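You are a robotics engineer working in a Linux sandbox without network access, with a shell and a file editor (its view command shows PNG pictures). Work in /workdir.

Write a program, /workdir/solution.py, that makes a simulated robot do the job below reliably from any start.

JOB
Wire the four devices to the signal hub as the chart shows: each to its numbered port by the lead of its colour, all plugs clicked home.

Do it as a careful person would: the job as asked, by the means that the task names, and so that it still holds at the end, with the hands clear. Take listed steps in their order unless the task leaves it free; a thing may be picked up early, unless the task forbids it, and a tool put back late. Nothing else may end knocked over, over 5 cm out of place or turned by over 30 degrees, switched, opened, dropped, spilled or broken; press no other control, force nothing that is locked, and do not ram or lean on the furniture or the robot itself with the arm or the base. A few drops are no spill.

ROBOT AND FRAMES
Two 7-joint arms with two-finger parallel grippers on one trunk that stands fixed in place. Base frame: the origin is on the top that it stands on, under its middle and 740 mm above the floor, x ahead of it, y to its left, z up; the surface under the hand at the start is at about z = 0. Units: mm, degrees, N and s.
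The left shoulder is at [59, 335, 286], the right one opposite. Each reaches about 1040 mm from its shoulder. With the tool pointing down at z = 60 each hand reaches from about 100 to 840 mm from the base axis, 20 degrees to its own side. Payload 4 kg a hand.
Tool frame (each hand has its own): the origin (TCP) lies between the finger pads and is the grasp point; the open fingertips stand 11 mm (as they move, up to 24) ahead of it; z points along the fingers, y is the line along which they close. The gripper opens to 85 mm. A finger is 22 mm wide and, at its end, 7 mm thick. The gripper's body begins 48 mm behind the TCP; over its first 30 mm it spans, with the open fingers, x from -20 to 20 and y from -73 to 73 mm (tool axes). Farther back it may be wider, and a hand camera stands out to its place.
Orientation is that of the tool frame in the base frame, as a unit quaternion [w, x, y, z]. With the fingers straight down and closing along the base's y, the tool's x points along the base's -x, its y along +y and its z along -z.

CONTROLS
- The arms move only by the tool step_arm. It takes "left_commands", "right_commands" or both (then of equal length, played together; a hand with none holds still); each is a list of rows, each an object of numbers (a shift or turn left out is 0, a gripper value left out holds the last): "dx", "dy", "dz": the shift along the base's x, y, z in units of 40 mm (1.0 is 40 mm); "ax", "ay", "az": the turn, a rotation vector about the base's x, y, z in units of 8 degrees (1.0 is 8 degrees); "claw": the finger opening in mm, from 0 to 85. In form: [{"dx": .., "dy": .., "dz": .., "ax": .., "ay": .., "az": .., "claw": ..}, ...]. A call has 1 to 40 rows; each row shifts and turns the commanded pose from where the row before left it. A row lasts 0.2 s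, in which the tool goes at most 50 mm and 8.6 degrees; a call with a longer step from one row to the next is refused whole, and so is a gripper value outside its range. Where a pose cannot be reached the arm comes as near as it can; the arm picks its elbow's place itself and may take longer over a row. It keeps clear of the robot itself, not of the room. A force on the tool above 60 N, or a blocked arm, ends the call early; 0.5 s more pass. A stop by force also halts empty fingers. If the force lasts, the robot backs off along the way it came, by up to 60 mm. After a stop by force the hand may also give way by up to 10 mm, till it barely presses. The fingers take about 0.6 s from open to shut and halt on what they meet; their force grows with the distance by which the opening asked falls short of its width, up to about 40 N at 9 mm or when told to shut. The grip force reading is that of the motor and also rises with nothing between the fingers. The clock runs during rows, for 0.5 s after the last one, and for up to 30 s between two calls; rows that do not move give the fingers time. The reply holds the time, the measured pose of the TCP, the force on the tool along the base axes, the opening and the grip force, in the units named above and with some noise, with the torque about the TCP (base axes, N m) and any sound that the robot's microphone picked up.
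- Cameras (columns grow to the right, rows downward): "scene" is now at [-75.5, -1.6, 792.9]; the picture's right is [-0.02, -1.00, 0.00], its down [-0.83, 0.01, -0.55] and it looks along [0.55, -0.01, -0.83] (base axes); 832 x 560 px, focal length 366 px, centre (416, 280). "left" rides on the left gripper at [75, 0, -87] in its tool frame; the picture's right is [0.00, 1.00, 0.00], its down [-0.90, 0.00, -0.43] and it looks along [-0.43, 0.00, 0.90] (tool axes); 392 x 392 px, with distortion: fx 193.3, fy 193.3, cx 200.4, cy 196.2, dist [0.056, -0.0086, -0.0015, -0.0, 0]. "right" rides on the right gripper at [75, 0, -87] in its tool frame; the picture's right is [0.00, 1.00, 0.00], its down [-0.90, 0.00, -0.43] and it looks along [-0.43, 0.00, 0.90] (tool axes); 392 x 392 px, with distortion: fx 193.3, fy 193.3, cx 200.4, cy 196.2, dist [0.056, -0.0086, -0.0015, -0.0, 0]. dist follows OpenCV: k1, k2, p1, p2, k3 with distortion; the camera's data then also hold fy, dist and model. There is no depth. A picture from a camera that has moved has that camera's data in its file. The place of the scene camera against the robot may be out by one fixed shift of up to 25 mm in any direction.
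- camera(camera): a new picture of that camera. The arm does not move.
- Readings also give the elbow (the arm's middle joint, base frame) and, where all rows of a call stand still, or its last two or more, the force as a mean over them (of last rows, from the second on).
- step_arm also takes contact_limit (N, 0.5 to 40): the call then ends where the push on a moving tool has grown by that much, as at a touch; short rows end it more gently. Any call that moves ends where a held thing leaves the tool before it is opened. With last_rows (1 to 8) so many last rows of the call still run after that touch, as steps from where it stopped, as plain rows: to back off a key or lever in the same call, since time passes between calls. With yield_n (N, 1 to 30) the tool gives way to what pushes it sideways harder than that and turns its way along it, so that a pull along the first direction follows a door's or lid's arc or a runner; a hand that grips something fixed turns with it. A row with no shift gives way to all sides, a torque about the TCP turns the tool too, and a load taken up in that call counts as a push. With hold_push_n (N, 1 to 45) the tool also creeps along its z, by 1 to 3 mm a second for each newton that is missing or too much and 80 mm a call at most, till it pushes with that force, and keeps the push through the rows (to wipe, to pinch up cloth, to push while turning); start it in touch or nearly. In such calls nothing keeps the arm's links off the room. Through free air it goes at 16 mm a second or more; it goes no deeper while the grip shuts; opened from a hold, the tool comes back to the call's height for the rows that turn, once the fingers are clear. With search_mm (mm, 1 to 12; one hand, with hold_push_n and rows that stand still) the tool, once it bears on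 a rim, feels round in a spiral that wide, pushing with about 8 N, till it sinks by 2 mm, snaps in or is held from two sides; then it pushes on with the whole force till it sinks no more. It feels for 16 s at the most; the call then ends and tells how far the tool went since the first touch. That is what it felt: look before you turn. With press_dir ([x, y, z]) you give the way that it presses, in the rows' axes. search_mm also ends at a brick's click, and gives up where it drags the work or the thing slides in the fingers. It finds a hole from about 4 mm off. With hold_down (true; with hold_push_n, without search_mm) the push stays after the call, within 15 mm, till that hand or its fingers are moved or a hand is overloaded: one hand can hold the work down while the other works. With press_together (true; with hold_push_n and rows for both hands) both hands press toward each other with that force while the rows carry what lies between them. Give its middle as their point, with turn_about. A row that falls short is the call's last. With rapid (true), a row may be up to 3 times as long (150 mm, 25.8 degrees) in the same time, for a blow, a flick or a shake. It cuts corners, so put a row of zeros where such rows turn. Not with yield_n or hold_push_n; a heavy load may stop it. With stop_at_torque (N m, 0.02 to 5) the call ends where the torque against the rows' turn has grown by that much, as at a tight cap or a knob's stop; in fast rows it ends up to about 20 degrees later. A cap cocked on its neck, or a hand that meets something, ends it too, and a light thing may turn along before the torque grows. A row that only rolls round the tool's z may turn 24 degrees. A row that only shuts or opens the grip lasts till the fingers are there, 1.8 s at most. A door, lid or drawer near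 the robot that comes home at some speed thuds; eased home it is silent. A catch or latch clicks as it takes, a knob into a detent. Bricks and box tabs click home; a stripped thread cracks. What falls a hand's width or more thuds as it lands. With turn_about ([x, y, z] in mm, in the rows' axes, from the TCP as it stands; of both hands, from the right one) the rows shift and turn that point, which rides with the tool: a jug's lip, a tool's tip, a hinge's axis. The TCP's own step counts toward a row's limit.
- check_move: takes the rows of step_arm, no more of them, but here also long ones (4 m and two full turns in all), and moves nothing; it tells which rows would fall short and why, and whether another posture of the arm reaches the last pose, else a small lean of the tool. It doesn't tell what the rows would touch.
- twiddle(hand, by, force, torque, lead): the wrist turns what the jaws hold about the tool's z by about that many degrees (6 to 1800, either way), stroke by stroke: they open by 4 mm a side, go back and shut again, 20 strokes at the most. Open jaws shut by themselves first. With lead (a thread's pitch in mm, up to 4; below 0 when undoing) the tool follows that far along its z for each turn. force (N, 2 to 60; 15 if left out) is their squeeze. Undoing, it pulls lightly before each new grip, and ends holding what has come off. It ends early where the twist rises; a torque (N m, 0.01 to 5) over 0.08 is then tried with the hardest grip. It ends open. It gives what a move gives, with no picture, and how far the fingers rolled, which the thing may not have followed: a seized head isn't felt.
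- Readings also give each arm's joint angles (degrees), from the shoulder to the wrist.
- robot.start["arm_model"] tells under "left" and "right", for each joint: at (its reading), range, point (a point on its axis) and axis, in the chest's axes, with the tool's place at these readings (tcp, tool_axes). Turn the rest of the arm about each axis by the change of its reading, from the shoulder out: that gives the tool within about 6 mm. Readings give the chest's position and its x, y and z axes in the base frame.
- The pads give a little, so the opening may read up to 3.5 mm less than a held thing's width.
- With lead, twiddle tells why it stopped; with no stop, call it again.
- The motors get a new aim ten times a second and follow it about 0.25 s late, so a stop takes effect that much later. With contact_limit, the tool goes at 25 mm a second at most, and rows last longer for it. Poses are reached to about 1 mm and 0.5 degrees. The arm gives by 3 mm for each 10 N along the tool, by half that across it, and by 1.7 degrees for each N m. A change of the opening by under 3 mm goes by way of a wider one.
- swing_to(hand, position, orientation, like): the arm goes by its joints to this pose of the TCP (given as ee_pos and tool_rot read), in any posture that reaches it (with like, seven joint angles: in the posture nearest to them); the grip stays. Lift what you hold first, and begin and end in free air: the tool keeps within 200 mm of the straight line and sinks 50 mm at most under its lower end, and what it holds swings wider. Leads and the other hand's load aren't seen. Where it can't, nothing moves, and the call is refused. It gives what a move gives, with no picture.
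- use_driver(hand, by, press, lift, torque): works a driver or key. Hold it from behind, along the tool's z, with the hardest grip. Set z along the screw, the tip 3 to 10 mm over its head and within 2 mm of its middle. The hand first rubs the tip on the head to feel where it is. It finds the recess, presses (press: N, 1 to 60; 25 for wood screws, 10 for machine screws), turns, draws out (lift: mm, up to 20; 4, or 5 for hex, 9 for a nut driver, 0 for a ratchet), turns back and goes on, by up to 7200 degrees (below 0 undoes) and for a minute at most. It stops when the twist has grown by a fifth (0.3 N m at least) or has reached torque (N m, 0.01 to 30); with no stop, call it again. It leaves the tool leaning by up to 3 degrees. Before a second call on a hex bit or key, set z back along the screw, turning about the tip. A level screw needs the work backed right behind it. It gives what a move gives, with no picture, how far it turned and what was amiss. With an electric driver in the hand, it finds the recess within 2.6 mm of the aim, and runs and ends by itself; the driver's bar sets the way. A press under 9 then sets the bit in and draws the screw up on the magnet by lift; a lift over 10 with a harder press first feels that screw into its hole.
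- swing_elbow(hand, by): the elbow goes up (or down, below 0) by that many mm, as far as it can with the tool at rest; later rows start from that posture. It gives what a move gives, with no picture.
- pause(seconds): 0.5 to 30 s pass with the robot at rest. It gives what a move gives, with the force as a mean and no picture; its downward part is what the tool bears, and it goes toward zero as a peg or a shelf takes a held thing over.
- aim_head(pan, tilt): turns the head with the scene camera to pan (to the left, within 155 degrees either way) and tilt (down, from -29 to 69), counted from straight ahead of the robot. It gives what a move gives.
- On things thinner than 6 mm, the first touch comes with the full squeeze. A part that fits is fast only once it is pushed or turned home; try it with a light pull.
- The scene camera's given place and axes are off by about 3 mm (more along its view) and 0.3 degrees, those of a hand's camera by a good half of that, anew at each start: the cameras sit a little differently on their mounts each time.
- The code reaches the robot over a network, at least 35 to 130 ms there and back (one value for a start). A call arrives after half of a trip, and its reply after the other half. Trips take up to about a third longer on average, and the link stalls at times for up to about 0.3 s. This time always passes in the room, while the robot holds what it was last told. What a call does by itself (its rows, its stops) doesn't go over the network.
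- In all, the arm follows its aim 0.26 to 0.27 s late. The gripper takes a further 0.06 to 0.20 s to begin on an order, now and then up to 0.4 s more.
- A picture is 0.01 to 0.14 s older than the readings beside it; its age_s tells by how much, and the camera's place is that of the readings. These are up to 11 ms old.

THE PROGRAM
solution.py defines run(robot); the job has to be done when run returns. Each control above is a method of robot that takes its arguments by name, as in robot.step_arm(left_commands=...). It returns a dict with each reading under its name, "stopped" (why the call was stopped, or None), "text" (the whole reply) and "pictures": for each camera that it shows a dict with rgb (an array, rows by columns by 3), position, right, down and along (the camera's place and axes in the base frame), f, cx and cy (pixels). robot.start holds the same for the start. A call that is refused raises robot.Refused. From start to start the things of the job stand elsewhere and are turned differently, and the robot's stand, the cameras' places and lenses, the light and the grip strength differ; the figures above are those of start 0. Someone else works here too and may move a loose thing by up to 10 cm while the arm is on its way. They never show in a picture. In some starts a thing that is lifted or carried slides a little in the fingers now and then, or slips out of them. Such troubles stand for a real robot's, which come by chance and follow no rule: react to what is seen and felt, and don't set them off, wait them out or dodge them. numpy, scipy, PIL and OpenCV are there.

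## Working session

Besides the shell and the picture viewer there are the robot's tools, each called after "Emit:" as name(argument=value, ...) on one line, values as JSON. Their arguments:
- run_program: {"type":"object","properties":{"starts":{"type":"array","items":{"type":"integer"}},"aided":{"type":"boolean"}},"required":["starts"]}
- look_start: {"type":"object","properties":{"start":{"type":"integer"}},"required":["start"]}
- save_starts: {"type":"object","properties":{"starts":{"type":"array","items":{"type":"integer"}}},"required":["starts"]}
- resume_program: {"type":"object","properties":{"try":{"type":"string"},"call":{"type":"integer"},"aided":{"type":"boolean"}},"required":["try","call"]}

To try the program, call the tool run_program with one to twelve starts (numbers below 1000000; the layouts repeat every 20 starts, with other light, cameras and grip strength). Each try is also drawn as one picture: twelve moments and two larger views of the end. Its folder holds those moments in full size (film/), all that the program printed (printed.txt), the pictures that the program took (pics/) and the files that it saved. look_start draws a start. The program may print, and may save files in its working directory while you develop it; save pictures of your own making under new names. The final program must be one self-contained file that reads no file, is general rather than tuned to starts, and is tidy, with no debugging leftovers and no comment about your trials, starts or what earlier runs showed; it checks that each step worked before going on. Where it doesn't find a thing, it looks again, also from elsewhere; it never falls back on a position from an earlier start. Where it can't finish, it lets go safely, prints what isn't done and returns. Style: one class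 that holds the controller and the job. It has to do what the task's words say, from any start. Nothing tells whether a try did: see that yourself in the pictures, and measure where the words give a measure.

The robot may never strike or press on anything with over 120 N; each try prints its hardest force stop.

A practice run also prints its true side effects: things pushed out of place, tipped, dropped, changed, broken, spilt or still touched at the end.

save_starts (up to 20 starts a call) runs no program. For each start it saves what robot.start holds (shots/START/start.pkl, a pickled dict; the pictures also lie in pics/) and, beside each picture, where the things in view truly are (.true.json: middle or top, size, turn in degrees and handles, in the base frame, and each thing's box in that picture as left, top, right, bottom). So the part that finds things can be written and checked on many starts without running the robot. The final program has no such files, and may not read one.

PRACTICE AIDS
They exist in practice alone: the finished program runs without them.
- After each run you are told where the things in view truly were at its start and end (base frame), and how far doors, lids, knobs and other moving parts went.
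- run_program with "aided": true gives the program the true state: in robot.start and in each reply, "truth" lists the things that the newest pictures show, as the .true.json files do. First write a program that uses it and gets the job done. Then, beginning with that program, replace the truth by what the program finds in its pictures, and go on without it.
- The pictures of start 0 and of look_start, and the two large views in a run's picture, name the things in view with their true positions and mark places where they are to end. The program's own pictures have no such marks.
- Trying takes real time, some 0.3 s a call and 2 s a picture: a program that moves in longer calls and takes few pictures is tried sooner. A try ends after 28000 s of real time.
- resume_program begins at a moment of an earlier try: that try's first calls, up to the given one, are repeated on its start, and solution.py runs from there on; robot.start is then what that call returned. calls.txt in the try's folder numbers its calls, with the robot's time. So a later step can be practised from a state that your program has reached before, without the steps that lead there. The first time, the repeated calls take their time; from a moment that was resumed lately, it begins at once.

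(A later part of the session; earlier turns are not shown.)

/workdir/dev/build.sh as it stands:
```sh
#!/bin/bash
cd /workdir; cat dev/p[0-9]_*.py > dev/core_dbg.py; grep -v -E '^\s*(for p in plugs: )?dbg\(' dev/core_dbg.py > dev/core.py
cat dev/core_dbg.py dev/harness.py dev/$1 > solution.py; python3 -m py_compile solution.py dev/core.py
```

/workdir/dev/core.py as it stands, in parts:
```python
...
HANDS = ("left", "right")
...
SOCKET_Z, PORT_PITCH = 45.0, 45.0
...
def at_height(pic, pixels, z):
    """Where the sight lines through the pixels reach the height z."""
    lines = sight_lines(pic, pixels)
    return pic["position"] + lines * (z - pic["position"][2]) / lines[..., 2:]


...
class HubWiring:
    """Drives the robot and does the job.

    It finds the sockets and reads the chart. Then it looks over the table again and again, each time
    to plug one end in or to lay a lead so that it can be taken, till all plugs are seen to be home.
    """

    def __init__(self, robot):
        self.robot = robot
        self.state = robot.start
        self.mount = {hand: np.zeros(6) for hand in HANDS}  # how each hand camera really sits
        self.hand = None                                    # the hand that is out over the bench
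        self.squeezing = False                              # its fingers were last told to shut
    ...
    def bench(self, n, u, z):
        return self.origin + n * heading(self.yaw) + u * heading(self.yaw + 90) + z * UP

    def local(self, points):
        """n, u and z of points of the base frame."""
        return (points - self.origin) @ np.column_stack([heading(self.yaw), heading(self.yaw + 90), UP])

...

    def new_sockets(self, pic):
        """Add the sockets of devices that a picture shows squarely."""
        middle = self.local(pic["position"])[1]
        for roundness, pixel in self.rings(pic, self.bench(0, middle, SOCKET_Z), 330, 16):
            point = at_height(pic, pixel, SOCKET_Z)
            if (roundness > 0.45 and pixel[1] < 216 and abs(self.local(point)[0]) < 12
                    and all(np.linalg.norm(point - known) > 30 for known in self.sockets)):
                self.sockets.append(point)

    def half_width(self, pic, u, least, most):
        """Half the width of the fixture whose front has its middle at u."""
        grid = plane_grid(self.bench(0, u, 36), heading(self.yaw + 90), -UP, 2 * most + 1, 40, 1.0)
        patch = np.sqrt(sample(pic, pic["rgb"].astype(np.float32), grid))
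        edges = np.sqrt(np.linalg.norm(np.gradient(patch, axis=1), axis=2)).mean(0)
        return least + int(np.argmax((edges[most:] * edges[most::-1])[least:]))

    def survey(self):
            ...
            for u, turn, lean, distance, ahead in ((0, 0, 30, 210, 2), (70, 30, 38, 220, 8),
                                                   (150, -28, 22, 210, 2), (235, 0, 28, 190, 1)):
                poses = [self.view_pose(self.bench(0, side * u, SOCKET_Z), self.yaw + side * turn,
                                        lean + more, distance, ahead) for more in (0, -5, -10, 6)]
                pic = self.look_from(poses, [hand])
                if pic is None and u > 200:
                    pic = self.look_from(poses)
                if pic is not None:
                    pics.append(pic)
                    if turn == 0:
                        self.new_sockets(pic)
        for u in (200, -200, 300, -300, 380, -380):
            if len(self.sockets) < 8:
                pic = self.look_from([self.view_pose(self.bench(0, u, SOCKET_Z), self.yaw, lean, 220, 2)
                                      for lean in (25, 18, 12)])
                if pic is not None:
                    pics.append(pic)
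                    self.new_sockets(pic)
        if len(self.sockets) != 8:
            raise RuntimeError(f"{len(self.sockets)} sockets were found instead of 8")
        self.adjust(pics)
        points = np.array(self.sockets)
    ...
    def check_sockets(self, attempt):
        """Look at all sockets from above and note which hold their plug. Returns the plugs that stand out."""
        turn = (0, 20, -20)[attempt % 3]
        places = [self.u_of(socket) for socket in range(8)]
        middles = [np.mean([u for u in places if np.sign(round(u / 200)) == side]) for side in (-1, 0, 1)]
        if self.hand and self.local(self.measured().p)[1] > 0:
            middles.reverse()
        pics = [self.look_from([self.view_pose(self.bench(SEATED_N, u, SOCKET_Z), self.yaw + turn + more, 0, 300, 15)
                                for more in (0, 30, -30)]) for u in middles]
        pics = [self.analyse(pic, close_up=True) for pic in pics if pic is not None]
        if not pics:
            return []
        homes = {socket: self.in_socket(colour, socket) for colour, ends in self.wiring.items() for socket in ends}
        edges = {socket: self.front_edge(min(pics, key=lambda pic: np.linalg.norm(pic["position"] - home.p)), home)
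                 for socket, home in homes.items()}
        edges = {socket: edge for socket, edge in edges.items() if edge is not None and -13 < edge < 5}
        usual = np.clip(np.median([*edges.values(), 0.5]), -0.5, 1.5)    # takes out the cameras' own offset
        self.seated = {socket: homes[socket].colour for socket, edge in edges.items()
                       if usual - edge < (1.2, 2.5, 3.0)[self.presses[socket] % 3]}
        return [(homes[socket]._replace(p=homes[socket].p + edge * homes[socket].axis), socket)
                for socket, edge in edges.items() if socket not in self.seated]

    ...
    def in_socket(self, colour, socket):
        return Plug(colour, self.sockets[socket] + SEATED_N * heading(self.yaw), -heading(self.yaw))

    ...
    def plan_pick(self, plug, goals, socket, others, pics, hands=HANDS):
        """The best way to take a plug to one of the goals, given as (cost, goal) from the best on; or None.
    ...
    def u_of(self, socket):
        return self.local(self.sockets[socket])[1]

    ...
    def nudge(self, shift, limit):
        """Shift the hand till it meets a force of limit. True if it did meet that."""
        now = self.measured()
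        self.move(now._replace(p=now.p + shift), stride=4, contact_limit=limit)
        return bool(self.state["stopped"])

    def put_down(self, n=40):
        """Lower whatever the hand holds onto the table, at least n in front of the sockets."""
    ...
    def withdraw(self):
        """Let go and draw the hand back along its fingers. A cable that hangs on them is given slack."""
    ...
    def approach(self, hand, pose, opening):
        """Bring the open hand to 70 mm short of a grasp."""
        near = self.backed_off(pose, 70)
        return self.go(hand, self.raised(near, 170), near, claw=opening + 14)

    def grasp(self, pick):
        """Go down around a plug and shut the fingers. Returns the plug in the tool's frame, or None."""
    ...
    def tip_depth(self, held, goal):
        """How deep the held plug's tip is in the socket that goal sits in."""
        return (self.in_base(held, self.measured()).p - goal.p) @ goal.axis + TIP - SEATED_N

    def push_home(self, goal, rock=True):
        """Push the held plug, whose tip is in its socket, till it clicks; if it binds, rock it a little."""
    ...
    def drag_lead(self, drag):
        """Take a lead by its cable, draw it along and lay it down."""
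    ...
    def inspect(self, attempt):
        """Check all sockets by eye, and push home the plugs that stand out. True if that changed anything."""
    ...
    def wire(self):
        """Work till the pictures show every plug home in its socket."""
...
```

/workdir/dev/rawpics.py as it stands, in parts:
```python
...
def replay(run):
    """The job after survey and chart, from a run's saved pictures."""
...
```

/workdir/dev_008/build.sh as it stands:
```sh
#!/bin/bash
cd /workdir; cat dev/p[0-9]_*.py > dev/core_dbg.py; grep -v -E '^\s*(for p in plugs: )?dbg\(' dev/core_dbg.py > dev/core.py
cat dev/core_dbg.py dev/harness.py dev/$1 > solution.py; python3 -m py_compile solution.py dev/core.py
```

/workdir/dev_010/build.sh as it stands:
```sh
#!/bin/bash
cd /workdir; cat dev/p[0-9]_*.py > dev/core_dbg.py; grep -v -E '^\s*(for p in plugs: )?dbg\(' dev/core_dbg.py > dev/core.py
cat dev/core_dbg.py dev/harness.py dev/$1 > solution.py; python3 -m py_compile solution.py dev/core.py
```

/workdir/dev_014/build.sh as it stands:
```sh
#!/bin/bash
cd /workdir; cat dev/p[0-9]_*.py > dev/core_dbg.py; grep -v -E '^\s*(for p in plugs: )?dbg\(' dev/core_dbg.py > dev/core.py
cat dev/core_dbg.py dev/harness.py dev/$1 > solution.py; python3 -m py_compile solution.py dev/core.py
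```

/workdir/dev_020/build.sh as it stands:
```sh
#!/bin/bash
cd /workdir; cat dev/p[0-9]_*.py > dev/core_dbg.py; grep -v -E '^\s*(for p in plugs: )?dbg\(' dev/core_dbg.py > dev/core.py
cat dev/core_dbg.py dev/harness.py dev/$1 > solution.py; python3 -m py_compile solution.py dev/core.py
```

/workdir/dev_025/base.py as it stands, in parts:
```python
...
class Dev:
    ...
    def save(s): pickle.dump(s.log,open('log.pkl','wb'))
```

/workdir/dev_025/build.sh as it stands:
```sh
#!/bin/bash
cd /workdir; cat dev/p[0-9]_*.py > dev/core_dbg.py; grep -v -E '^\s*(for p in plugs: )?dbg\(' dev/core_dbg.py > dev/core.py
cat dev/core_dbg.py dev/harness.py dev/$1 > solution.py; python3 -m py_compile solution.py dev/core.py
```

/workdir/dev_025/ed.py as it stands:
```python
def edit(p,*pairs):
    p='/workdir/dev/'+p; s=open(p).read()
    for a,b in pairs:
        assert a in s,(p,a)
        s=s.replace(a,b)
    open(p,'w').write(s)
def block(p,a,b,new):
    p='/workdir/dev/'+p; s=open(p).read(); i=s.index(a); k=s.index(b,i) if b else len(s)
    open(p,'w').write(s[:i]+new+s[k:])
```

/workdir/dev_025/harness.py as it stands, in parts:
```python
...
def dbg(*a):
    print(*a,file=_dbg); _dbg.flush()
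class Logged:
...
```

```bash
cd /workdir/dev; cat p6_job.py; cat /tmp/e14.py; cat rawpics.py; cat harness.py t2.py
```

```text
    # ------------------------------------------------------------------ handling a plug

    def holding(self):
        return 13.5 < self.gap() < 18.5

    def nudge(self, shift, limit):
        """Shift the hand till it meets a force of limit. True if it did meet that."""
        now = self.measured()
        self.move(now._replace(p=now.p + shift), stride=4, contact_limit=limit)
        return bool(self.state["stopped"])

    def put_down(self, n=40):
        """Lower whatever the hand holds onto the table, at least n in front of the sockets."""
        if self.squeezing and self.gap() > 0.8:
            now = self.measured()
            if self.local(now.p)[0] < n:
                self.nudge((n + 5 - self.local(now.p)[0]) * heading(self.yaw), 5)
            lowest = (self.hand_shape(self.gap()) @ tool_axes(now).T + now.p)[:, 2].min()
            self.nudge((2.5 - lowest) * UP, 4)

    def withdraw(self):
        """Let go and draw the hand back along its fingers. A cable that hangs on them is given slack."""
        if self.squeezing:
            self.grip(min(max(self.gap() + 10, 28), 85))
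        for _ in range(4):
            now = self.measured()
            if now.p[2] > 150:
                return
            clear = self.backed_off(now, 30 * (now.p[2] < 110))
            if self.move(clear, self.raised(self.backed_off(clear, 30), 170), contact_limit=6):
                return
            self.in_doubt = True
            pull = heading(self.yaw + 90) @ self.state[self.hand + "_contact_force"]
            outward = max(75 - self.local(self.measured().p)[0], 0)
            dbg('snag', self.state[self.hand + "_contact_force"])
            self.nudge(self.bench(outward, 40 * np.sign(pull), -5) - self.origin, 6)

    def approach(self, hand, pose, opening):
        """Bring the open hand to 70 mm short of a grasp."""
        near = self.backed_off(pose, 70)
        return self.go(hand, self.raised(near, 170), near, claw=opening + 14)

    def grasp(self, pick):
        """Go down around a plug and shut the fingers. Returns the plug in the tool's frame, or None."""
        above = self.backed_off(pick.pose, 28)
        self.move(self.backed_off(pick.pose, 55), above, claw=pick.opening)
        self.settle(above)
        self.move(pick.pose, contact_limit=8)
        dbg('arrival', round(self.off(pick.pose), 1))
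        if self.off(pick.pose) > 4:
            return None
        self.grip(0)
        return self.gripped(pick.plug, self.measured()) if self.holding() else None

    def look_again(self, pick, others, pics):
        """The pick, planned anew with a close picture; None if the plug is no longer there."""
        pic = self.analyse(self.picture())
        *wide, close = self.without(pics + [pic], others)
        plug = self.fit_level([close], self.fit_level([close], pick.plug))
        if plug.match < 0.5 or np.linalg.norm(plug.p - pick.plug.p) > 12:
            dbg('gone', round(plug.match, 2), np.round(plug.p - pick.plug.p, 1))
            return None
        plug = self.fit_level([close], self.fit_lie(wide + [close], plug))
        dbg('refit', round(plug.match, 2), np.round(plug.p - pick.plug.p, 1), round(pitch_of(plug.axis)), vs_truth(plug, self.robot.truth))
        return self.plan_pick(plug, [(0, pick.goal)], pick.socket, others, pics + [pic], [self.hand])

    def slip_free(self, held):
        """Draw the held plug back along the table, out from under a cable that lies across it."""
        now = self.measured()
        back = now._replace(p=now.p - 40 * heading(bearing(self.in_base(held, now).axis)) + 2 * UP)
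        dbg('slip free')
        if self.clearance([back], 16) > 2 and self.room(self.hand, [back]) > 0:
            self.move(back, contact_limit=7)

    def check_hold(self, held):
        """The held plug as a picture shows it; None if it is far from where the fingers took it."""
        edge = self.front_edge(self.analyse(self.picture(), close_up=True), self.in_base(held, self.measured()))
        dbg('held', np.round(held.p, 1), round(pitch_of(held.axis), 1), 'edge', edge, 'truth', held_truth(self, held))
        if edge is None or abs(edge) > min(6 + 2 * self.setbacks[held.colour], 9):
            return None
        return held._replace(p=held.p + 0.7 * edge * held.axis)

    def tip_depth(self, held, goal):
        """How deep the held plug's tip is in the socket that goal sits in."""
        return (self.in_base(held, self.measured()).p - goal.p) @ goal.axis + TIP - SEATED_N

    def push_home(self, goal, rock=True):
        """Push the held plug, whose tip is in its socket, till it clicks; if it binds, rock it a little."""
        if not self.clicked:
            self.nudge(40 * goal.axis, 20)
        for tilt in (4, 4, 4, -16, -4) if rock else ():
            if self.clicked or not self.holding():
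                break
            ax, ay, _ = map(float, heading(self.yaw + 90) * tilt / 8 / 4)
            self.send([{"ax": ax, "ay": ay}] * 4 + [{}], hold_push_n=22, press_dir=goal.axis.tolist(),
                      turn_about=(goal.p + SEATED_N * goal.axis - self.measured().p).tolist())
            dbg('rock', tilt, self.clicked)

    def plug_in(self, held, goal):
        """Put the held plug into the socket before it. True if it went in."""
        self.settle(self.holding_at(held, goal, 18))
        self.clicked = False
        self.nudge(26 * goal.axis, 6)
        dbg('touch depth', round(self.tip_depth(held, goal), 1))
        if self.holding() and not self.clicked and self.tip_depth(held, goal) < 5:
            self.send([{}] * 5, hold_push_n=20, search_mm=6, press_dir=goal.axis.tolist())
            dbg('search', round(self.tip_depth(held, goal), 1))
        entered = self.clicked or (self.holding() and self.tip_depth(held, goal) > 5)
        if entered:
            self.push_home(goal)
        dbg('end depth', round(self.tip_depth(held, goal), 1), self.clicked)
        self.in_doubt |= not self.clicked
        return entered

    def handle(self, pick, others, pics):
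        """Carry out a pick. True if the plug got where it was to go; if not, it is laid on the table."""
        dbg('PICK', pick.plug.colour, np.round(self.local(pick.plug.p)), 'to', pick.socket, np.round(self.local(pick.goal.p)), round(pick.cost, 1), pick.hand, pick.pose.lean, pick.pose.roll, pick.opening)
        pick = self.approach(pick.hand, pick.pose, pick.opening) and self.look_again(pick, others, pics)
        dbg('replan', pick and (round(pick.cost, 1), pick.pose.lean, pick.pose.roll, pick.opening))
        held = pick and self.grasp(pick)
        if not held:
            return False
        if self.nose_crossed(pics, pick.plug):
            self.slip_free(held)
        way = self.carry_way(self.measured(), held, pick.goal, pick.socket)
        arrived = self.move(*way, contact_limit=min(7 + 3 * self.setbacks[held.colour], 16)) and self.holding()
        if pick.socket is None:
            self.shifts[held.colour].append(unit(pick.goal.p - pick.plug.p))
            self.put_down()
            return arrived
        held = arrived and self.check_hold(held)
        if held and self.plug_in(held, pick.goal):
            self.seated[pick.socket] = pick.plug.colour
            return True
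        self.setbacks[pick.plug.colour] += 1
        self.put_down(100)
        return False

    def press_in(self, plug, socket):
        """Take hold of a plug that stands out of its socket and push it home.

        The second time it is rocked too. If that didn't help, something is caught: it comes out for a new try.
        """
        before = self.presses[socket] % 3
        self.presses[socket] += 1
        goal = self.in_socket(plug.colour, socket)
        pick = self.plan_pick(plug, [(0, goal)], socket, [], [])
        dbg('PRESS', plug.colour, socket, before, pick and pick[:4])
        if not pick or not self.approach(pick.hand, pick.pose, pick.opening):
            return
        self.clicked = False
        held = self.grasp(pick)
        if held and before < 2:
            self.push_home(goal, rock=before == 1)
        elif held:
            self.nudge(-30 * goal.axis, 30)
            if self.tip_depth(held, goal) < 0:
                self.put_down(120)
        self.withdraw()

    def drag_lead(self, drag):
        """Take a lead by its cable, draw it along and lay it down."""
        dbg('DRAG', drag.colour, drag.hand, np.round(self.local(drag.pose.p)), round(wrap(drag.pose.yaw - self.yaw)), drag.pose.lean, np.round(self.local(drag.way[-1].p)), round(drag.cost, 1))
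        self.shifts[drag.colour].append(unit(drag.way[-1].p - drag.way[0].p))
        if not self.approach(drag.hand, drag.pose, drag.opening):
            return
        self.move(self.backed_off(drag.pose, 40), claw=drag.opening)
        self.move(self.backed_off(drag.pose, -1), stride=4, contact_limit=3)
        dbg('arrival', round(self.off(drag.pose), 1))
        if self.off(drag.pose) > 12:
            return
        if self.local(drag.pose.p)[0] > self.table_end:
            self.nudge(-12 * heading(self.yaw), 2)      # a hanging cable may hug the table's side
        self.grip(0)
        dbg('cable gap', self.gap())
        if 0.8 < self.gap() < drag.opening / 2:
            self.move(*drag.way, stride=10, contact_limit=5)
            self.put_down()

    # ------------------------------------------------------------------ the job

    def open_colours(self):
        return [colour for colour, ends in self.wiring.items() if not all(end in self.seated for end in ends)]

    def find_work(self):
        """Look over the table, from elsewhere too if need be. Returns a step or None, the plugs and the pictures."""
        pics = []
        for attempt in range(3):
            pics += self.look_over_table(attempt) or self.look_over_table(attempt + 1)
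            if not pics:
                raise RuntimeError("the hands could not get a view of the table")
            self.table_end = self.table_end or self.find_table_end(pics)
            plugs = self.loose_plugs(pics)
            for p in plugs: dbg('  plug', p.colour, np.round(self.local(p.p)), round(wrap(bearing(p.axis) - self.yaw)), round(pitch_of(p.axis)), round(p.match, 2), vs_truth(p, self.robot.truths))
            step = self.next_step(plugs, pics)
            if step:
                break
        return step, plugs, pics

    def inspect(self, attempt):
        """Check all sockets by eye, and push home the plugs that stand out. True if that changed anything."""
        before = dict(self.seated)
        proud = [(plug, socket) for plug, socket in self.check_sockets(attempt) if self.presses[socket] < 6]
        for plug, socket in proud:
            self.press_in(plug, socket)
        self.in_doubt = bool(proud)
        return self.in_doubt or self.seated != before

    def wire(self):
        """Work till the pictures show every plug home in its socket."""
        checks, idle = itertools.count(), 0
        for _ in range(45):
            if self.in_doubt or not self.open_colours():
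                self.inspect(next(checks))
                if not self.open_colours():
                    return
                continue
            step, plugs, pics = self.find_work()
            if step is None and not self.inspect(next(checks)):
                step = self.blind_drag(plugs, pics)
            idle = 0 if step else idle + 1
            if idle > 4:
                break
            if isinstance(step, Drag):
                self.drag_lead(step)
            elif step and not self.handle(step, [plug for plug in plugs if plug is not step.plug], pics):
                dbg('MISS')
                self.misses.append(step.plug)
            self.withdraw()
        raise RuntimeError("the plugs could not all be put in")

    def clear_hands(self):
        """Put down whatever the hand holds, and park it."""
        if self.hand and self.origin is not None:
            self.put_down()
            self.withdraw()
        self.park()

    def run(self):
        try:
            for self.hand in HANDS:
                self.park()
            self.spot_row()
            self.find_hub()
            self.read_chart(self.survey())
            dbg(self.local(np.array(self.sockets)).T, self.widths, self.wiring)
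            self.wire()
            print("All four devices are wired as the chart shows.")
        except (RuntimeError, self.robot.Refused) as trouble:
            print(f"Not done: {trouble}. Leads not yet wired: {', '.join(self.open_colours() or HUES)}.")
        self.clear_hands()
import sys; sys.path.insert(0,'/workdir/dev')
from offline import *
from rawpics import raw
L=raw('027_start70414')
class Rb:
    start={}
    def aim_head(s,**k): return {}
    def camera(s,**k): return {'pictures':{'scene':L[0]}}
j=HubWiring(Rb()); j.spot_row(); print(j.origin,j.yaw); print(j.fit_hub(L[1]),j.origin,j.yaw)
ims=[]
for i,pic in enumerate(L[2:]):
    im=pic['rgb'].copy(); middle=j.local(pic['position'])[1]
    for r,px in j.rings(pic,j.bench(0,middle,SOCKET_Z),330,16):
        if r>0.3: print(i,round(r,2),np.round(px),np.round(j.local(at_height(pic,px,SOCKET_Z)))); cv2.circle(im,tuple(int(v) for v in px),12,(0,255,0),1)
    ims.append(im)
sheet(ims,'/workdir/v/s.png',4,0.9)
import glob,json,os,cv2,numpy as np
def raw(run):
    out=[]
    for f in sorted(glob.glob('/workdir/runs/'+run+'/pics/*.png'),key=lambda f:int(os.path.basename(f).split('_')[0])):
        n,cam=os.path.basename(f)[:-4].split('_')
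        if int(n)==0: continue
        d={k:(np.array(v,float) if isinstance(v,list) else v) for k,v in json.load(open(f[:-4]+'.json')).items()}
        d['rgb']=cv2.imread(f)[:,:,::-1].copy(); d['hand']=d['cam']=cam; d['call']=int(n); d['tag']=n; out.append(d)
    return out
def replay(run):
    """The job after survey and chart, from a run's saved pictures."""
    import core_dbg as C
    L=raw(run); it=iter(L[1:])
    class Rb:
        start={}
        def aim_head(s,**k): return {}
        def camera(s,**k): return {'pictures':{'scene':L[0]}}
    class J(C.HubWiring):
        def look_from(s,poses,hands=C.HANDS):
            ok=[h for h in hands for p in poses if s.room(h,[p])>5]
            if not ok: return None
            p=next(it); s.hand=p['hand']; return s.corrected(p,s.mount[p['hand']])
    d=C.dbg; C.dbg=lambda *a:None
    j=J(Rb()); j.spot_row(); j.find_hub(); j.read_chart(j.survey()); j.table_end=249.; C.dbg=d
    return j,L


import pickle, traceback, time
_dbg=open('dbg.txt','w')
def dbg(*a):
    print(*a,file=_dbg); _dbg.flush()
class Logged:
    def __init__(s, robot):
        s._r = robot; s.log = []; s.start = robot.start; s.Refused = robot.Refused; s.last = robot.start; s.truth = robot.start.get('truth'); s.n = 0; s.job=None; s.truths=[]; s.t0=time.time(); s.c0=time.process_time()
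    def __getattr__(s, name):
        f = getattr(s._r, name)
        def call(**kw):
            import sys
            r = f(**kw); s.n += 1
            names=[]; fr=sys._getframe(1)
            while fr and len(names)<4:
                if fr.f_code.co_name in ('run','wire','find_work'): break
                if fr.f_code.co_name not in ('picture','send','call','<listcomp>','move','look_from'): names.append(fr.f_code.co_name)
                fr=fr.f_back
            who = '/'.join(names)
            if 'truth' in r:
                if name=='camera': s.truths=(r['truth'] or [])+(s.truth or [])
                s.truth = r['truth']
            if name == 'camera':
                d = dict(r['pictures'][kw['camera']]); d['cam'] = d['hand'] = kw['camera']; d['tag'] = who; d['truth'] = r.get('truth'); d['call']=s.n
                d['read'] = {k: v for k, v in s.last.items() if k not in ('pictures', 'truth', 'text', 'arm_model')}
                j=s.job
                if j is not None: d['job']=pickle.loads(pickle.dumps({k:v for k,v in j.__dict__.items() if k in('origin','yaw','mount','sockets','seated','wiring','hand','widths','shifts','table_end')}))
                dbg(f'  [pic {len(s.log)}] #{s.n} {who}', r.get('heard') or '')
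                s.log.append(d)
            elif name != 'check_move':
                s.last = r
                h = kw.get('hand') or ('left' if 'left_commands' in kw else 'right')
                p=np.array(r[h+'_ee_pos']); j=s.job
                if j is not None and j.origin is not None: p=j.local(p)
                dbg(f"  #{s.n} t{r['time']:.0f} {name[:5]} {h[0]} {who[:36]} p{np.round(p).astype(int).tolist()} q{np.round(r[h+'_joint angles']).astype(int).tolist()} F{r[h+'_contact_force']} g{r[h+'_finger_gap']}", r.get('heard') or '', (r['stopped'] or '')[:110].replace('the force on the tool changed by as much as was asked; the commanded pose now','CONTACT'))
            return r
        return call
    def save(s):
        dbg('real',round(time.time()-s.t0),'cpu',round(time.process_time()-s.c0))
        for d in s.log: d['rgb'] = cv2.imencode('.png', d['rgb'])[1]
        pickle.dump(s.log, open('log.pkl', 'wb'))
np.set_printoptions(precision=1,suppress=True,linewidth=200)
def vs_truth(pl,T):
    c=[t for t in T or [] if t['name']==pl.colour+' plug']
    if not c: return None
    t=min(c,key=lambda t:np.linalg.norm(pl.p+7.5*pl.axis-t['centre']))
    e=pl.p+7.5*pl.axis-t['centre']; s=np.cross(UP,pl.axis)
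    return np.array([e@pl.axis,e@s,e[2],(bearing(pl.axis)-t.get('yaw',0))%180-90,90-t.get('tilt',0)])
def held_truth(j,held):
    return vs_truth(j.in_base(held,j.measured()),j.robot.truth)
def run(robot):
    r=Logged(robot); j=HubWiring(r); r.job=j
    try: j.run(); print(len(j.seated),'seated',len(j.misses),'misses',{k:len(v) for k,v in j.shifts.items() if v},dict(j.setbacks),dict(j.presses))
    except Exception: dbg(traceback.format_exc()); print(traceback.format_exc()[-400:])
    finally: r.save()
```

```bash
cd /workdir/dev; mkdir -p ../dev_027; cp p*.py ../dev_027/; cat > /tmp/ed1.py <<'EOF'
import sys; sys.path.insert(0,'/workdir/dev')
from ed import *
block('p2_survey.py','    def new_sockets(self, pic):','    def half_width(',
'''    def front_rings(self, pic):
        """The rings on the fixtures' front that a picture shows squarely, as (sureness, place)."""
        middle = self.bench(0, self.local(pic["position"])[1], SOCKET_Z)
        rings = [(roundness, at_height(pic, pixel, SOCKET_Z))
                 for roundness, pixel in self.rings(pic, middle, 330, 16) if pixel[1] < 216]
        return [(roundness - abs(self.local(point)[0]) / 60, point) for roundness, point in rings]

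    def choose_sockets(self, rings):
        """Take the four surest rings beside the hub's for the devices' sockets."""
        del self.sockets[4:]
        for sureness, point in sorted(rings, key=lambda ring: -ring[0]):
            new = all(np.linalg.norm(point - known) > 30 for known in self.sockets)
            if new and sureness > 0.38 and len(self.sockets) < 8:
                self.sockets.append(point)

''')
edit('p2_survey.py',
('''        pics = []
        for hand in sorted(HANDS, key=lambda name: name != self.hand):
            side''','''        pics, rings = [], []
        for hand in sorted(HANDS, key=lambda name: name != self.hand):
            side'''),
('''                    if turn == 0:
                        self.new_sockets(pic)
''','''                    rings += self.front_rings(pic) if turn == 0 else []
        self.choose_sockets(rings)
'''),
('''                    pics.append(pic)
                    self.new_sockets(pic)
        if len(self.sockets) != 8:
            raise RuntimeError(f"{len(self.sockets)} sockets were found instead of 8")
''','''                    pics.append(pic)
                    rings += self.front_rings(pic)
                    self.choose_sockets(rings)
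        if len(self.sockets) < 8:
            raise RuntimeError("not all the devices' sockets were found")
'''))
block('p6_job.py','    def press_in(self, plug, socket):','    def drag_lead(',
'''    def grasp_in_socket(self, plug, socket):
        """Take hold of a plug that is in a socket. Returns the plug in the tool's frame, or None."""
        pick = self.plan_pick(plug, [(0, self.in_socket(plug.colour, socket))], socket, [], [])
        dbg('IN SOCKET', plug.colour, socket, self.presses[socket], pick and pick[:4])
        if not pick or not self.approach(pick.hand, pick.pose, pick.opening):
            return None
        self.clicked = False
        return self.grasp(pick)

    def press_in(self, plug, socket):
        """Take hold of a plug that stands out of its socket and push it home.

        The second time it is rocked too. If that didn't help, something is caught: it comes out for a new try.
        """
        before = self.presses[socket] % 3
        self.presses[socket] += 1
        goal = self.in_socket(plug.colour, socket)
        held = self.grasp_in_socket(plug, socket)
        if held and before < 2:
            self.push_home(goal, rock=before == 1)
        elif held:
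            self.nudge(-30 * goal.axis, 30)
            if self.tip_depth(held, goal) < 0:
                self.put_down(120)
        self.withdraw()

    def feel_for(self, colour, socket):
        """Feel whether a plug that the pictures don't show is still in its socket; if so, push it home."""
        home = self.in_socket(colour, socket)
        if self.grasp_in_socket(home, socket):
            self.push_home(home, rock=False)
            self.seated[socket] = colour
        self.withdraw()

''')
block('p6_job.py','    def inspect(self, attempt):','    def wire(self):',
'''    def inspect(self, attempt):
        """Check all sockets, and push home the plugs that stand out. True if that changed anything."""
        before = dict(self.seated)
        proud = self.check_sockets(attempt)
        for socket in before.keys() - self.seated.keys() - proud.keys():
            self.feel_for(before[socket], socket)
        proud = {socket: plug for socket, plug in proud.items() if self.presses[socket] < 6}
        for socket, plug in proud.items():
            self.press_in(plug, socket)
        self.in_doubt = bool(proud)
        return self.in_doubt or self.seated != before

''')
edit('p4_plugs.py',
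('''Returns the plugs that stand out."""''','''Returns those where it stands out."""'''),
('''        if not pics:
            return []
        homes''','''        if not pics:
            return {}
        homes'''),
('''        return [(homes[socket]._replace(p=homes[socket].p + edge * homes[socket].axis), socket)
                for socket, edge in edges.items() if socket not in self.seated]''',
'''        return {socket: homes[socket]._replace(p=homes[socket].p + edge * homes[socket].axis)
                for socket, edge in edges.items() if socket not in self.seated}'''))
edit('p6_job.py',('"""Work till the pictures show every plug home in its socket."""','"""Work till a check finds every plug home in its socket."""'))
edit('p0_head.py',('till all plugs are seen to be home.','till all plugs are found to be home.'))
EOF
python3 /tmp/ed1.py && ./build.sh t2.py; awk 'length>120' core.py; cat offline.py | head -40; ls /workdir/runs | tail -40
```

```text
import sys,time; sys.path.insert(0,'/workdir/dev')
import core_dbg as C
from core_dbg import *
from sheet import *
np.set_printoptions(precision=1,suppress=True,linewidth=200)
C.dbg=print
def vs_truth(pl,T):
    c=[t for t in T or [] if t['name']==pl.colour+' plug']
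    if not c: return None
    t=min(c,key=lambda t:np.linalg.norm(pl.p+7.5*pl.axis-t['centre']))
    e=pl.p+7.5*pl.axis-t['centre']; s=np.cross(UP,pl.axis)
    return np.array([e@pl.axis,e@s,e[2],(bearing(pl.axis)-t.get('yaw',0))%180-90,90-t.get('tilt',0)])
C.vs_truth=vs_truth
class R: start=None
def job_at(log,i):
    j=HubWiring(R); j.__dict__.update(log[i]['job']); j.state=log[i]['read']
    j.table_end=j.table_end or 249.0
    if not j.widths: j.widths=[(0,98),(-300,30),(-180,35),(180,30),(295,29)]
    return j
def pic_at(j,log,i,**k): return j.analyse(j.corrected(log[i],j.mount[log[i]['hand']]),**k)
022_start40202
022_start40303
022_start41014
022_start41102
022_start41203
022_start41305
022_start41407
022_start41509
023_start41203
023_start50000
023_start50104
023_start50212
023_start50314
023_start50418
024_start41509
025_start41509
026_start60000
026_start60101
026_start60202
026_start60303
026_start60404
026_start60506
026_start60610
026_start60711
026_start60812
026_start60913
026_start61015
026_start61119
027_start70005
027_start70107
027_start70208
027_start70309
027_start70414
027_start70516
027_start70617
027_start70718
027_start70801
027_start70902
027_start71013
027_start71119
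```

```bash
cd /workdir/dev; cat > /tmp/e18.py <<'EOF'
import sys,glob,os; sys.path.insert(0,'/workdir/dev')
from offline import *
from rawpics import raw, replay
from multiprocessing import Pool
def one(r):
    try:
        j,L=replay(r)
        return r,np.round(j.local(np.array(j.sockets[4:]))[:,:2].T,1).tolist(),[h for _,h in j.widths],{c:(round(j.u_of(a)),b+1) for c,(a,b) in j.wiring.items()}
    except Exception as e:
        return r,repr(e)
runs=sorted(os.path.basename(p) for p in glob.glob('/workdir/runs/02[267]_*'))
with Pool(4) as p:
    for x in p.map(one,runs): print(*x)
EOF
nproc; time python3 /tmp/e18.py
```

```text
2
022_start40202 [[-0.1, -0.4, 0.4, -0.5], [295.2, 180.3, -180.0, -300.7]] [97, 29, 30, 36, 30] {'red': (295, 4), 'yellow': (-180, 1), 'green': (-301, 3), 'blue': (180, 2)}
022_start40303 [[-0.2, -0.3, -0.1, 0.0], [294.8, -179.9, -299.9, 180.0]] [98, 29, 36, 30, 30] {'red': (295, 4), 'yellow': (-180, 1), 'green': (-300, 3), 'blue': (180, 2)}
022_start41014 [[-0.7, -0.4, 0.4, 0.5], [-180.0, 295.1, -299.7, 179.8]] [98, 35, 29, 30, 29] {'red': (295, 4), 'yellow': (-180, 1), 'green': (-300, 3), 'blue': (180, 2)}
022_start41102 [[0.5, 0.8, -0.1, 0.3], [294.7, -299.7, -180.2, 180.0]] [98, 29, 30, 35, 30] {'red': (295, 4), 'yellow': (-180, 1), 'green': (-300, 3), 'blue': (180, 2)}
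022_start41203 [[-0.0, 0.2, -0.4, 0.0], [294.7, -299.8, -180.2, 179.7]] [98, 29, 30, 35, 41] {'red': (295, 4), 'yellow': (-180, 1), 'green': (-300, 3), 'blue': (180, 2)}
022_start41305 [[0.2, -0.1, -0.3, 0.2], [180.1, 295.4, -179.9, -299.4]] [98, 31, 29, 36, 30] {'red': (295, 4), 'yellow': (-180, 1), 'green': (-299, 3), 'blue': (180, 2)}
022_start41407 [[0.6, -0.0, 0.1, 0.8], [294.7, -180.2, 179.9, -299.8]] [97, 29, 36, 30, 30] {'red': (295, 4), 'yellow': (-180, 1), 'green': (-300, 3), 'blue': (180, 2)}
022_start41509 [[0.0, 0.2, -0.3, -0.3], [179.7, -179.8, 294.7, -298.9]] [97, 31, 35, 29, 30] {'red': (295, 4), 'yellow': (-180, 1), 'green': (-299, 3), 'blue': (180, 2)}
026_start60000 [[0.4, -0.5, -0.5, 0.1], [179.9, 295.2, -180.1, -300.0]] [98, 30, 29, 36, 30] {'red': (295, 4), 'yellow': (-180, 1), 'green': (-300, 3), 'blue': (180, 2)}
026_start60101 [[-0.2, 1.1, 0.8, 0.2], [-180.4, -300.2, 294.5, 179.9]] [98, 36, 30, 29, 31] {'red': (294, 4), 'yellow': (-180, 1), 'green': (-300, 3), 'blue': (180, 2)}
026_start60202 [[-0.4, -0.1, -0.7, 0.4], [295.3, 180.2, -300.5, -180.0]] [98, 29, 30, 30, 36] {'red': (295, 4), 'yellow': (-180, 1), 'green': (-300, 3), 'blue': (180, 2)}
026_start60303 [[0.1, -0.2, -0.3, 0.5], [295.3, 180.1, -300.3, -180.1]] [97, 29, 30, 30, 36] {'red': (295, 4), 'yellow': (-180, 1), 'green': (-300, 3), 'blue': (180, 2)}
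026_start60404 [[0.2, 0.4, 0.7, -0.2], [-180.1, -299.8, 294.9, 180.2]] [97, 36, 30, 29, 31] {'red': (295, 4), 'yellow': (-180, 1), 'green': (-300, 3), 'blue': (180, 2)}
026_start60506 [[0.3, -0.2, 0.5, -0.1], [295.1, 180.2, -179.9, -300.1]] [98, 29, 31, 36, 30] {'red': (295, 4), 'yellow': (-180, 1), 'green': (-300, 3), 'blue': (180, 2)}
026_start60610 [[-0.3, 0.3, 0.0, -0.3], [295.2, 180.0, -299.4, -180.0]] [97, 29, 30, 30, 35] {'red': (295, 4), 'yellow': (-180, 1), 'green': (-299, 3), 'blue': (180, 2)}
026_start60711 [[0.2, 0.0, 0.4, 0.3], [-180.4, 180.1, 294.9, -300.4]] [98, 35, 31, 29, 30] {'red': (295, 4), 'yellow': (-180, 1), 'green': (-300, 3), 'blue': (180, 2)}
026_start60812 [[0.8, 0.2, -0.1, 1.0], [294.7, 180.1, -180.3, -299.9]] [98, 29, 31, 36, 30] {'red': (295, 4), 'yellow': (-180, 1), 'green': (-300, 3), 'blue': (180, 2)}
026_start60913 [[0.3, 0.4, -0.2, 0.7], [-180.0, -299.7, 180.3, 294.9]] [98, 36, 30, 31, 29] {'red': (295, 4), 'yellow': (-180, 1), 'green': (-300, 3), 'blue': (180, 2)}
026_start61015 [[1.0, 0.1, 0.5, 0.7], [294.5, 180.0, -299.9, -180.1]] [98, 29, 31, 30, 36] {'red': (295, 4), 'yellow': (-180, 1), 'green': (-300, 3), 'blue': (180, 2)}
026_start61119 [[-0.0, 0.6, 0.5, 0.2], [-180.2, -299.8, 294.9, 179.9]] [98, 35, 30, 29, 31] {'red': (295, 4), 'yellow': (-180, 1), 'green': (-300, 3), 'blue': (180, 2)}
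027_start70005 [[0.1, 0.1, 0.7, 0.7], [179.8, -179.9, 294.6, -299.5]] [97, 31, 36, 29, 30] {'red': (295, 4), 'yellow': (-180, 1), 'green': (-299, 3), 'blue': (180, 2)}
027_start70107 [[-0.2, 0.2, 0.1, -0.0], [-180.0, -299.9, 294.6, 179.8]] [97, 36, 30, 29, 31] {'red': (295, 4), 'yellow': (-180, 1), 'green': (-300, 3), 'blue': (180, 2)}
027_start70208 [[0.4, 0.5, -0.2, 0.1], [-179.9, 294.9, 180.2, -299.9]] [98, 35, 29, 31, 30] {'red': (295, 4), 'yellow': (-180, 1), 'green': (-300, 3), 'blue': (180, 2)}
027_start70309 [[-0.3, -0.2, -0.0, 0.2], [295.2, -300.1, -180.1, 180.0]] [97, 29, 30, 35, 31] {'red': (295, 4), 'yellow': (-180, 1), 'green': (-300, 3), 'blue': (180, 2)}
027_start70414 StopIteration()
027_start70516 [[0.2, -0.3, -0.3, 0.1], [-180.1, 295.1, -300.3, 179.8]] [98, 36, 29, 30, 30] {'red': (295, 4), 'yellow': (-180, 1), 'green': (-300, 3), 'blue': (180, 2)}
027_start70617 [[-0.1, 0.3, 0.3, -0.1], [-180.0, 295.0, -300.1, 180.1]] [98, 36, 29, 30, 31] {'red': (295, 4), 'yellow': (-180, 1), 'green': (-300, 3), 'blue': (180, 2)}
027_start70718 [[0.1, 0.3, 0.5, -0.2], [-180.1, -300.1, 295.1, 180.2]] [98, 36, 30, 29, 31] {'red': (295, 4), 'yellow': (-180, 1), 'green': (-300, 3), 'blue': (180, 2)}
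027_start70801 [[0.1, 0.1, 0.3, -0.1], [-180.2, -300.0, 295.0, 180.0]] [98, 35, 30, 29, 31] {'red': (295, 4), 'yellow': (-180, 1), 'green': (-300, 3), 'blue': (180, 2)}
027_start70902 [[0.1, 0.2, -0.0, 0.1], [-179.8, 294.6, 179.8, -299.5]] [98, 35, 29, 30, 30] {'red': (295, 4), 'yellow': (-180, 1), 'green': (-300, 3), 'blue': (180, 2)}
027_start71013 [[0.5, -0.1, 0.1, 0.4], [-180.0, 180.2, -299.9, 294.9]] [98, 36, 31, 30, 29] {'red': (295, 4), 'yellow': (-180, 1), 'green': (-300, 3), 'blue': (180, 2)}
027_start71119 [[-0.2, 0.3, -0.6, -0.8], [180.0, -179.9, 295.2, -300.2]] [98, 30, 35, 29, 30] {'red': (295, 4), 'yellow': (-180, 1), 'green': (-300, 3), 'blue': (180, 2)}
real	1m4.058s
user	2m0.545s
sys	0m3.051s
```

```bash
cd /workdir/dev; cat > t6.py <<'EOF'
class Blind(HubWiring):
    def check_sockets(s, attempt):
        proud = super().check_sockets(attempt)
        k = s.wiring['yellow'][0]
        if k in s.seated: del s.seated[k]
        if 2 in s.seated: del s.seated[2]
        return proud
def run(robot):
    r=Logged(robot); j=Blind(r); r.job=j
    try: j.run(); print(len(j.seated),'seated',len(j.misses),'misses',{k:len(v) for k,v in j.shifts.items() if v},dict(j.setbacks),dict(j.presses))
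    except Exception: dbg(traceback.format_exc()); print(traceback.format_exc()[-400:])
    finally: r.save()
EOF
./build.sh t6.py
```

```text
(no output)
```

Emit:
run_program(starts=[70107,70414,70801])

```text
start 70107: the program ran to its end; ended at 679 s after 309 calls; force stops 0; side effects: none; picture: runs/028_start70107/film.png
truly, at the start (base frame, mm): yellow lead middle [533.0, -157.0, 3.0]; yellow plug middle [534.0, -27.0, 8.0], turned 170.0 degrees; yellow plug middle [576.0, -35.0, 8.0], turned 170.0 degrees; green lead middle [439.0, -260.0, 3.0]; green plug middle [430.0, -131.0, 8.0], turned -9.0 degrees; green plug middle [471.0, -137.0, 8.0], turned -9.0 degrees; blue lead middle [524.0, 174.0, 3.0]; blue plug middle [568.0, 53.0, 8.0], turned 29.0 degrees; blue plug middle [605.0, 74.0, 8.0], turned 29.0 degrees; red lead middle [440.0, 107.0, 3.0]; red plug middle [448.0, -23.0, 8.0], turned -165.0 degrees; red plug middle [488.0, -12.0, 8.0], turned 15.0 degrees; wiring chart middle [170.0, 49.0, 133.0], turned 93.0 degrees
truly, at the end (base frame, mm): yellow lead middle [539.0, -127.0, 25.0]; yellow plug middle [415.0, -180.0, 45.0], turned 99.0 degrees; yellow plug middle [415.0, -68.0, 46.0], turned 101.0 degrees; green lead middle [488.0, -139.0, 34.0]; green plug middle [415.0, 22.0, 46.0], turned -105.0 degrees; green plug middle [415.0, -300.0, 45.0], turned -94.0 degrees; blue lead middle [529.0, 80.0, 21.0]; blue plug middle [415.0, -23.0, 45.0], turned -87.0 degrees; red lead middle [526.0, 179.0, 24.0]; red plug middle [415.0, 295.0, 45.0], turned -75.0 degrees; red plug middle [415.0, 68.0, 45.0], turned 20.0 degrees
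All four devices are wired as the chart shows.
8 seated 0 misses {'red': 1, 'green': 1, 'yellow': 1} {} {6: 1}

start 70414: the program ran to its end; ended at 620 s after 275 calls; force stops 0; side effects: none; picture: runs/028_start70414/film.png
truly, at the start (base frame, mm): yellow lead middle [360.0, -279.0, 3.0]; yellow plug middle [413.0, -160.0, 8.0], turned 147.0 degrees; yellow plug middle [448.0, -184.0, 8.0], turned 147.0 degrees; green lead middle [399.0, -83.0, 3.0]; green plug middle [498.0, 0.0, 8.0], turned -60.0 degrees; green plug middle [519.0, -36.0, 8.0], turned -60.0 degrees; blue lead middle [732.0, 186.0, 5.0]; blue plug middle [657.0, 81.0, 8.0], turned 138.0 degrees; blue plug middle [694.0, 63.0, 8.0], turned 152.0 degrees; red lead middle [666.0, 164.0, 3.0]; red plug middle [540.0, 138.0, 8.0], turned -69.0 degrees; red plug middle [555.0, 98.0, 8.0], turned -72.0 degrees; wiring chart middle [297.0, 274.0, 133.0], turned 53.0 degrees
truly, at the end (base frame, mm): yellow lead middle [433.0, -116.0, 25.0]; yellow plug middle [308.0, -67.0, 46.0], turned 54.0 degrees; yellow plug middle [387.0, 13.0, 45.0], turned 41.0 degrees; green lead middle [399.0, -100.0, 25.0]; green plug middle [451.0, 76.0, 46.0], turned 52.0 degrees; blue lead middle [572.0, 35.0, 23.0]; blue plug middle [562.0, 187.0, 45.0], turned 39.0 degrees; blue plug middle [419.0, 44.0, 45.0], turned 66.0 degrees; red lead middle [641.0, 109.0, 25.0]; red plug middle [643.0, 269.0, 45.0], turned 37.0 degrees; red plug middle [483.0, 108.0, 46.0], turned 31.0 degrees; wiring chart middle [297.0, 274.0, 133.0], turned 53.0 degrees
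All four devices are wired as the chart shows.
8 seated 0 misses {'blue': 2} {} {6: 1}

start 70801: the program ran to its end; ended at 613 s after 288 calls; force stops 0; side effects: none; picture: runs/028_start70801/film.png
truly, at the start (base frame, mm): yellow lead middle [567.0, -317.0, 3.0]; yellow plug middle [545.0, -190.0, 8.0], turned -180.0 degrees; yellow plug middle [587.0, -189.0, 8.0], turned -179.0 degrees; green lead middle [495.0, -332.0, 3.0]; green plug middle [454.0, -209.0, 8.0], turned 9.0 degrees; green plug middle [496.0, -202.0, 8.0], turned 9.0 degrees; blue lead middle [525.0, 141.0, 6.0]; blue plug middle [537.0, 19.0, 9.0], turned 35.0 degrees; blue plug middle [574.0, 23.0, 8.0], turned -156.0 degrees; red lead middle [530.0, 114.0, 4.0]; red plug middle [456.0, 10.0, 8.0], turned 158.0 degrees; red plug middle [498.0, -14.0, 8.0], turned 155.0 degrees; wiring chart middle [159.0, -32.0, 133.0], turned 89.0 degrees
truly, at the end (base frame, mm): yellow lead middle [538.0, -229.0, 23.0]; yellow plug middle [415.0, -280.0, 46.0], turned -115.0 degrees; yellow plug middle [415.0, -168.0, 45.0], turned 92.0 degrees; green lead middle [506.0, -238.0, 32.0]; green plug middle [415.0, -400.0, 45.0], turned -92.0 degrees; green plug middle [415.0, -77.0, 46.0], turned -103.0 degrees; blue lead middle [530.0, -19.0, 22.0]; blue plug middle [415.0, 80.0, 46.0], turned -84.0 degrees; blue plug middle [415.0, -122.0, 45.0], turned -74.0 degrees; red lead middle [526.0, 81.0, 24.0]; red plug middle [414.0, 195.0, 45.0], turned 90.0 degrees; red plug middle [415.0, -32.0, 45.0], turned 91.0 degrees
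All four devices are wired as the chart shows.
8 seated 0 misses {'yellow': 1, 'green': 1} {} {7: 1}
```

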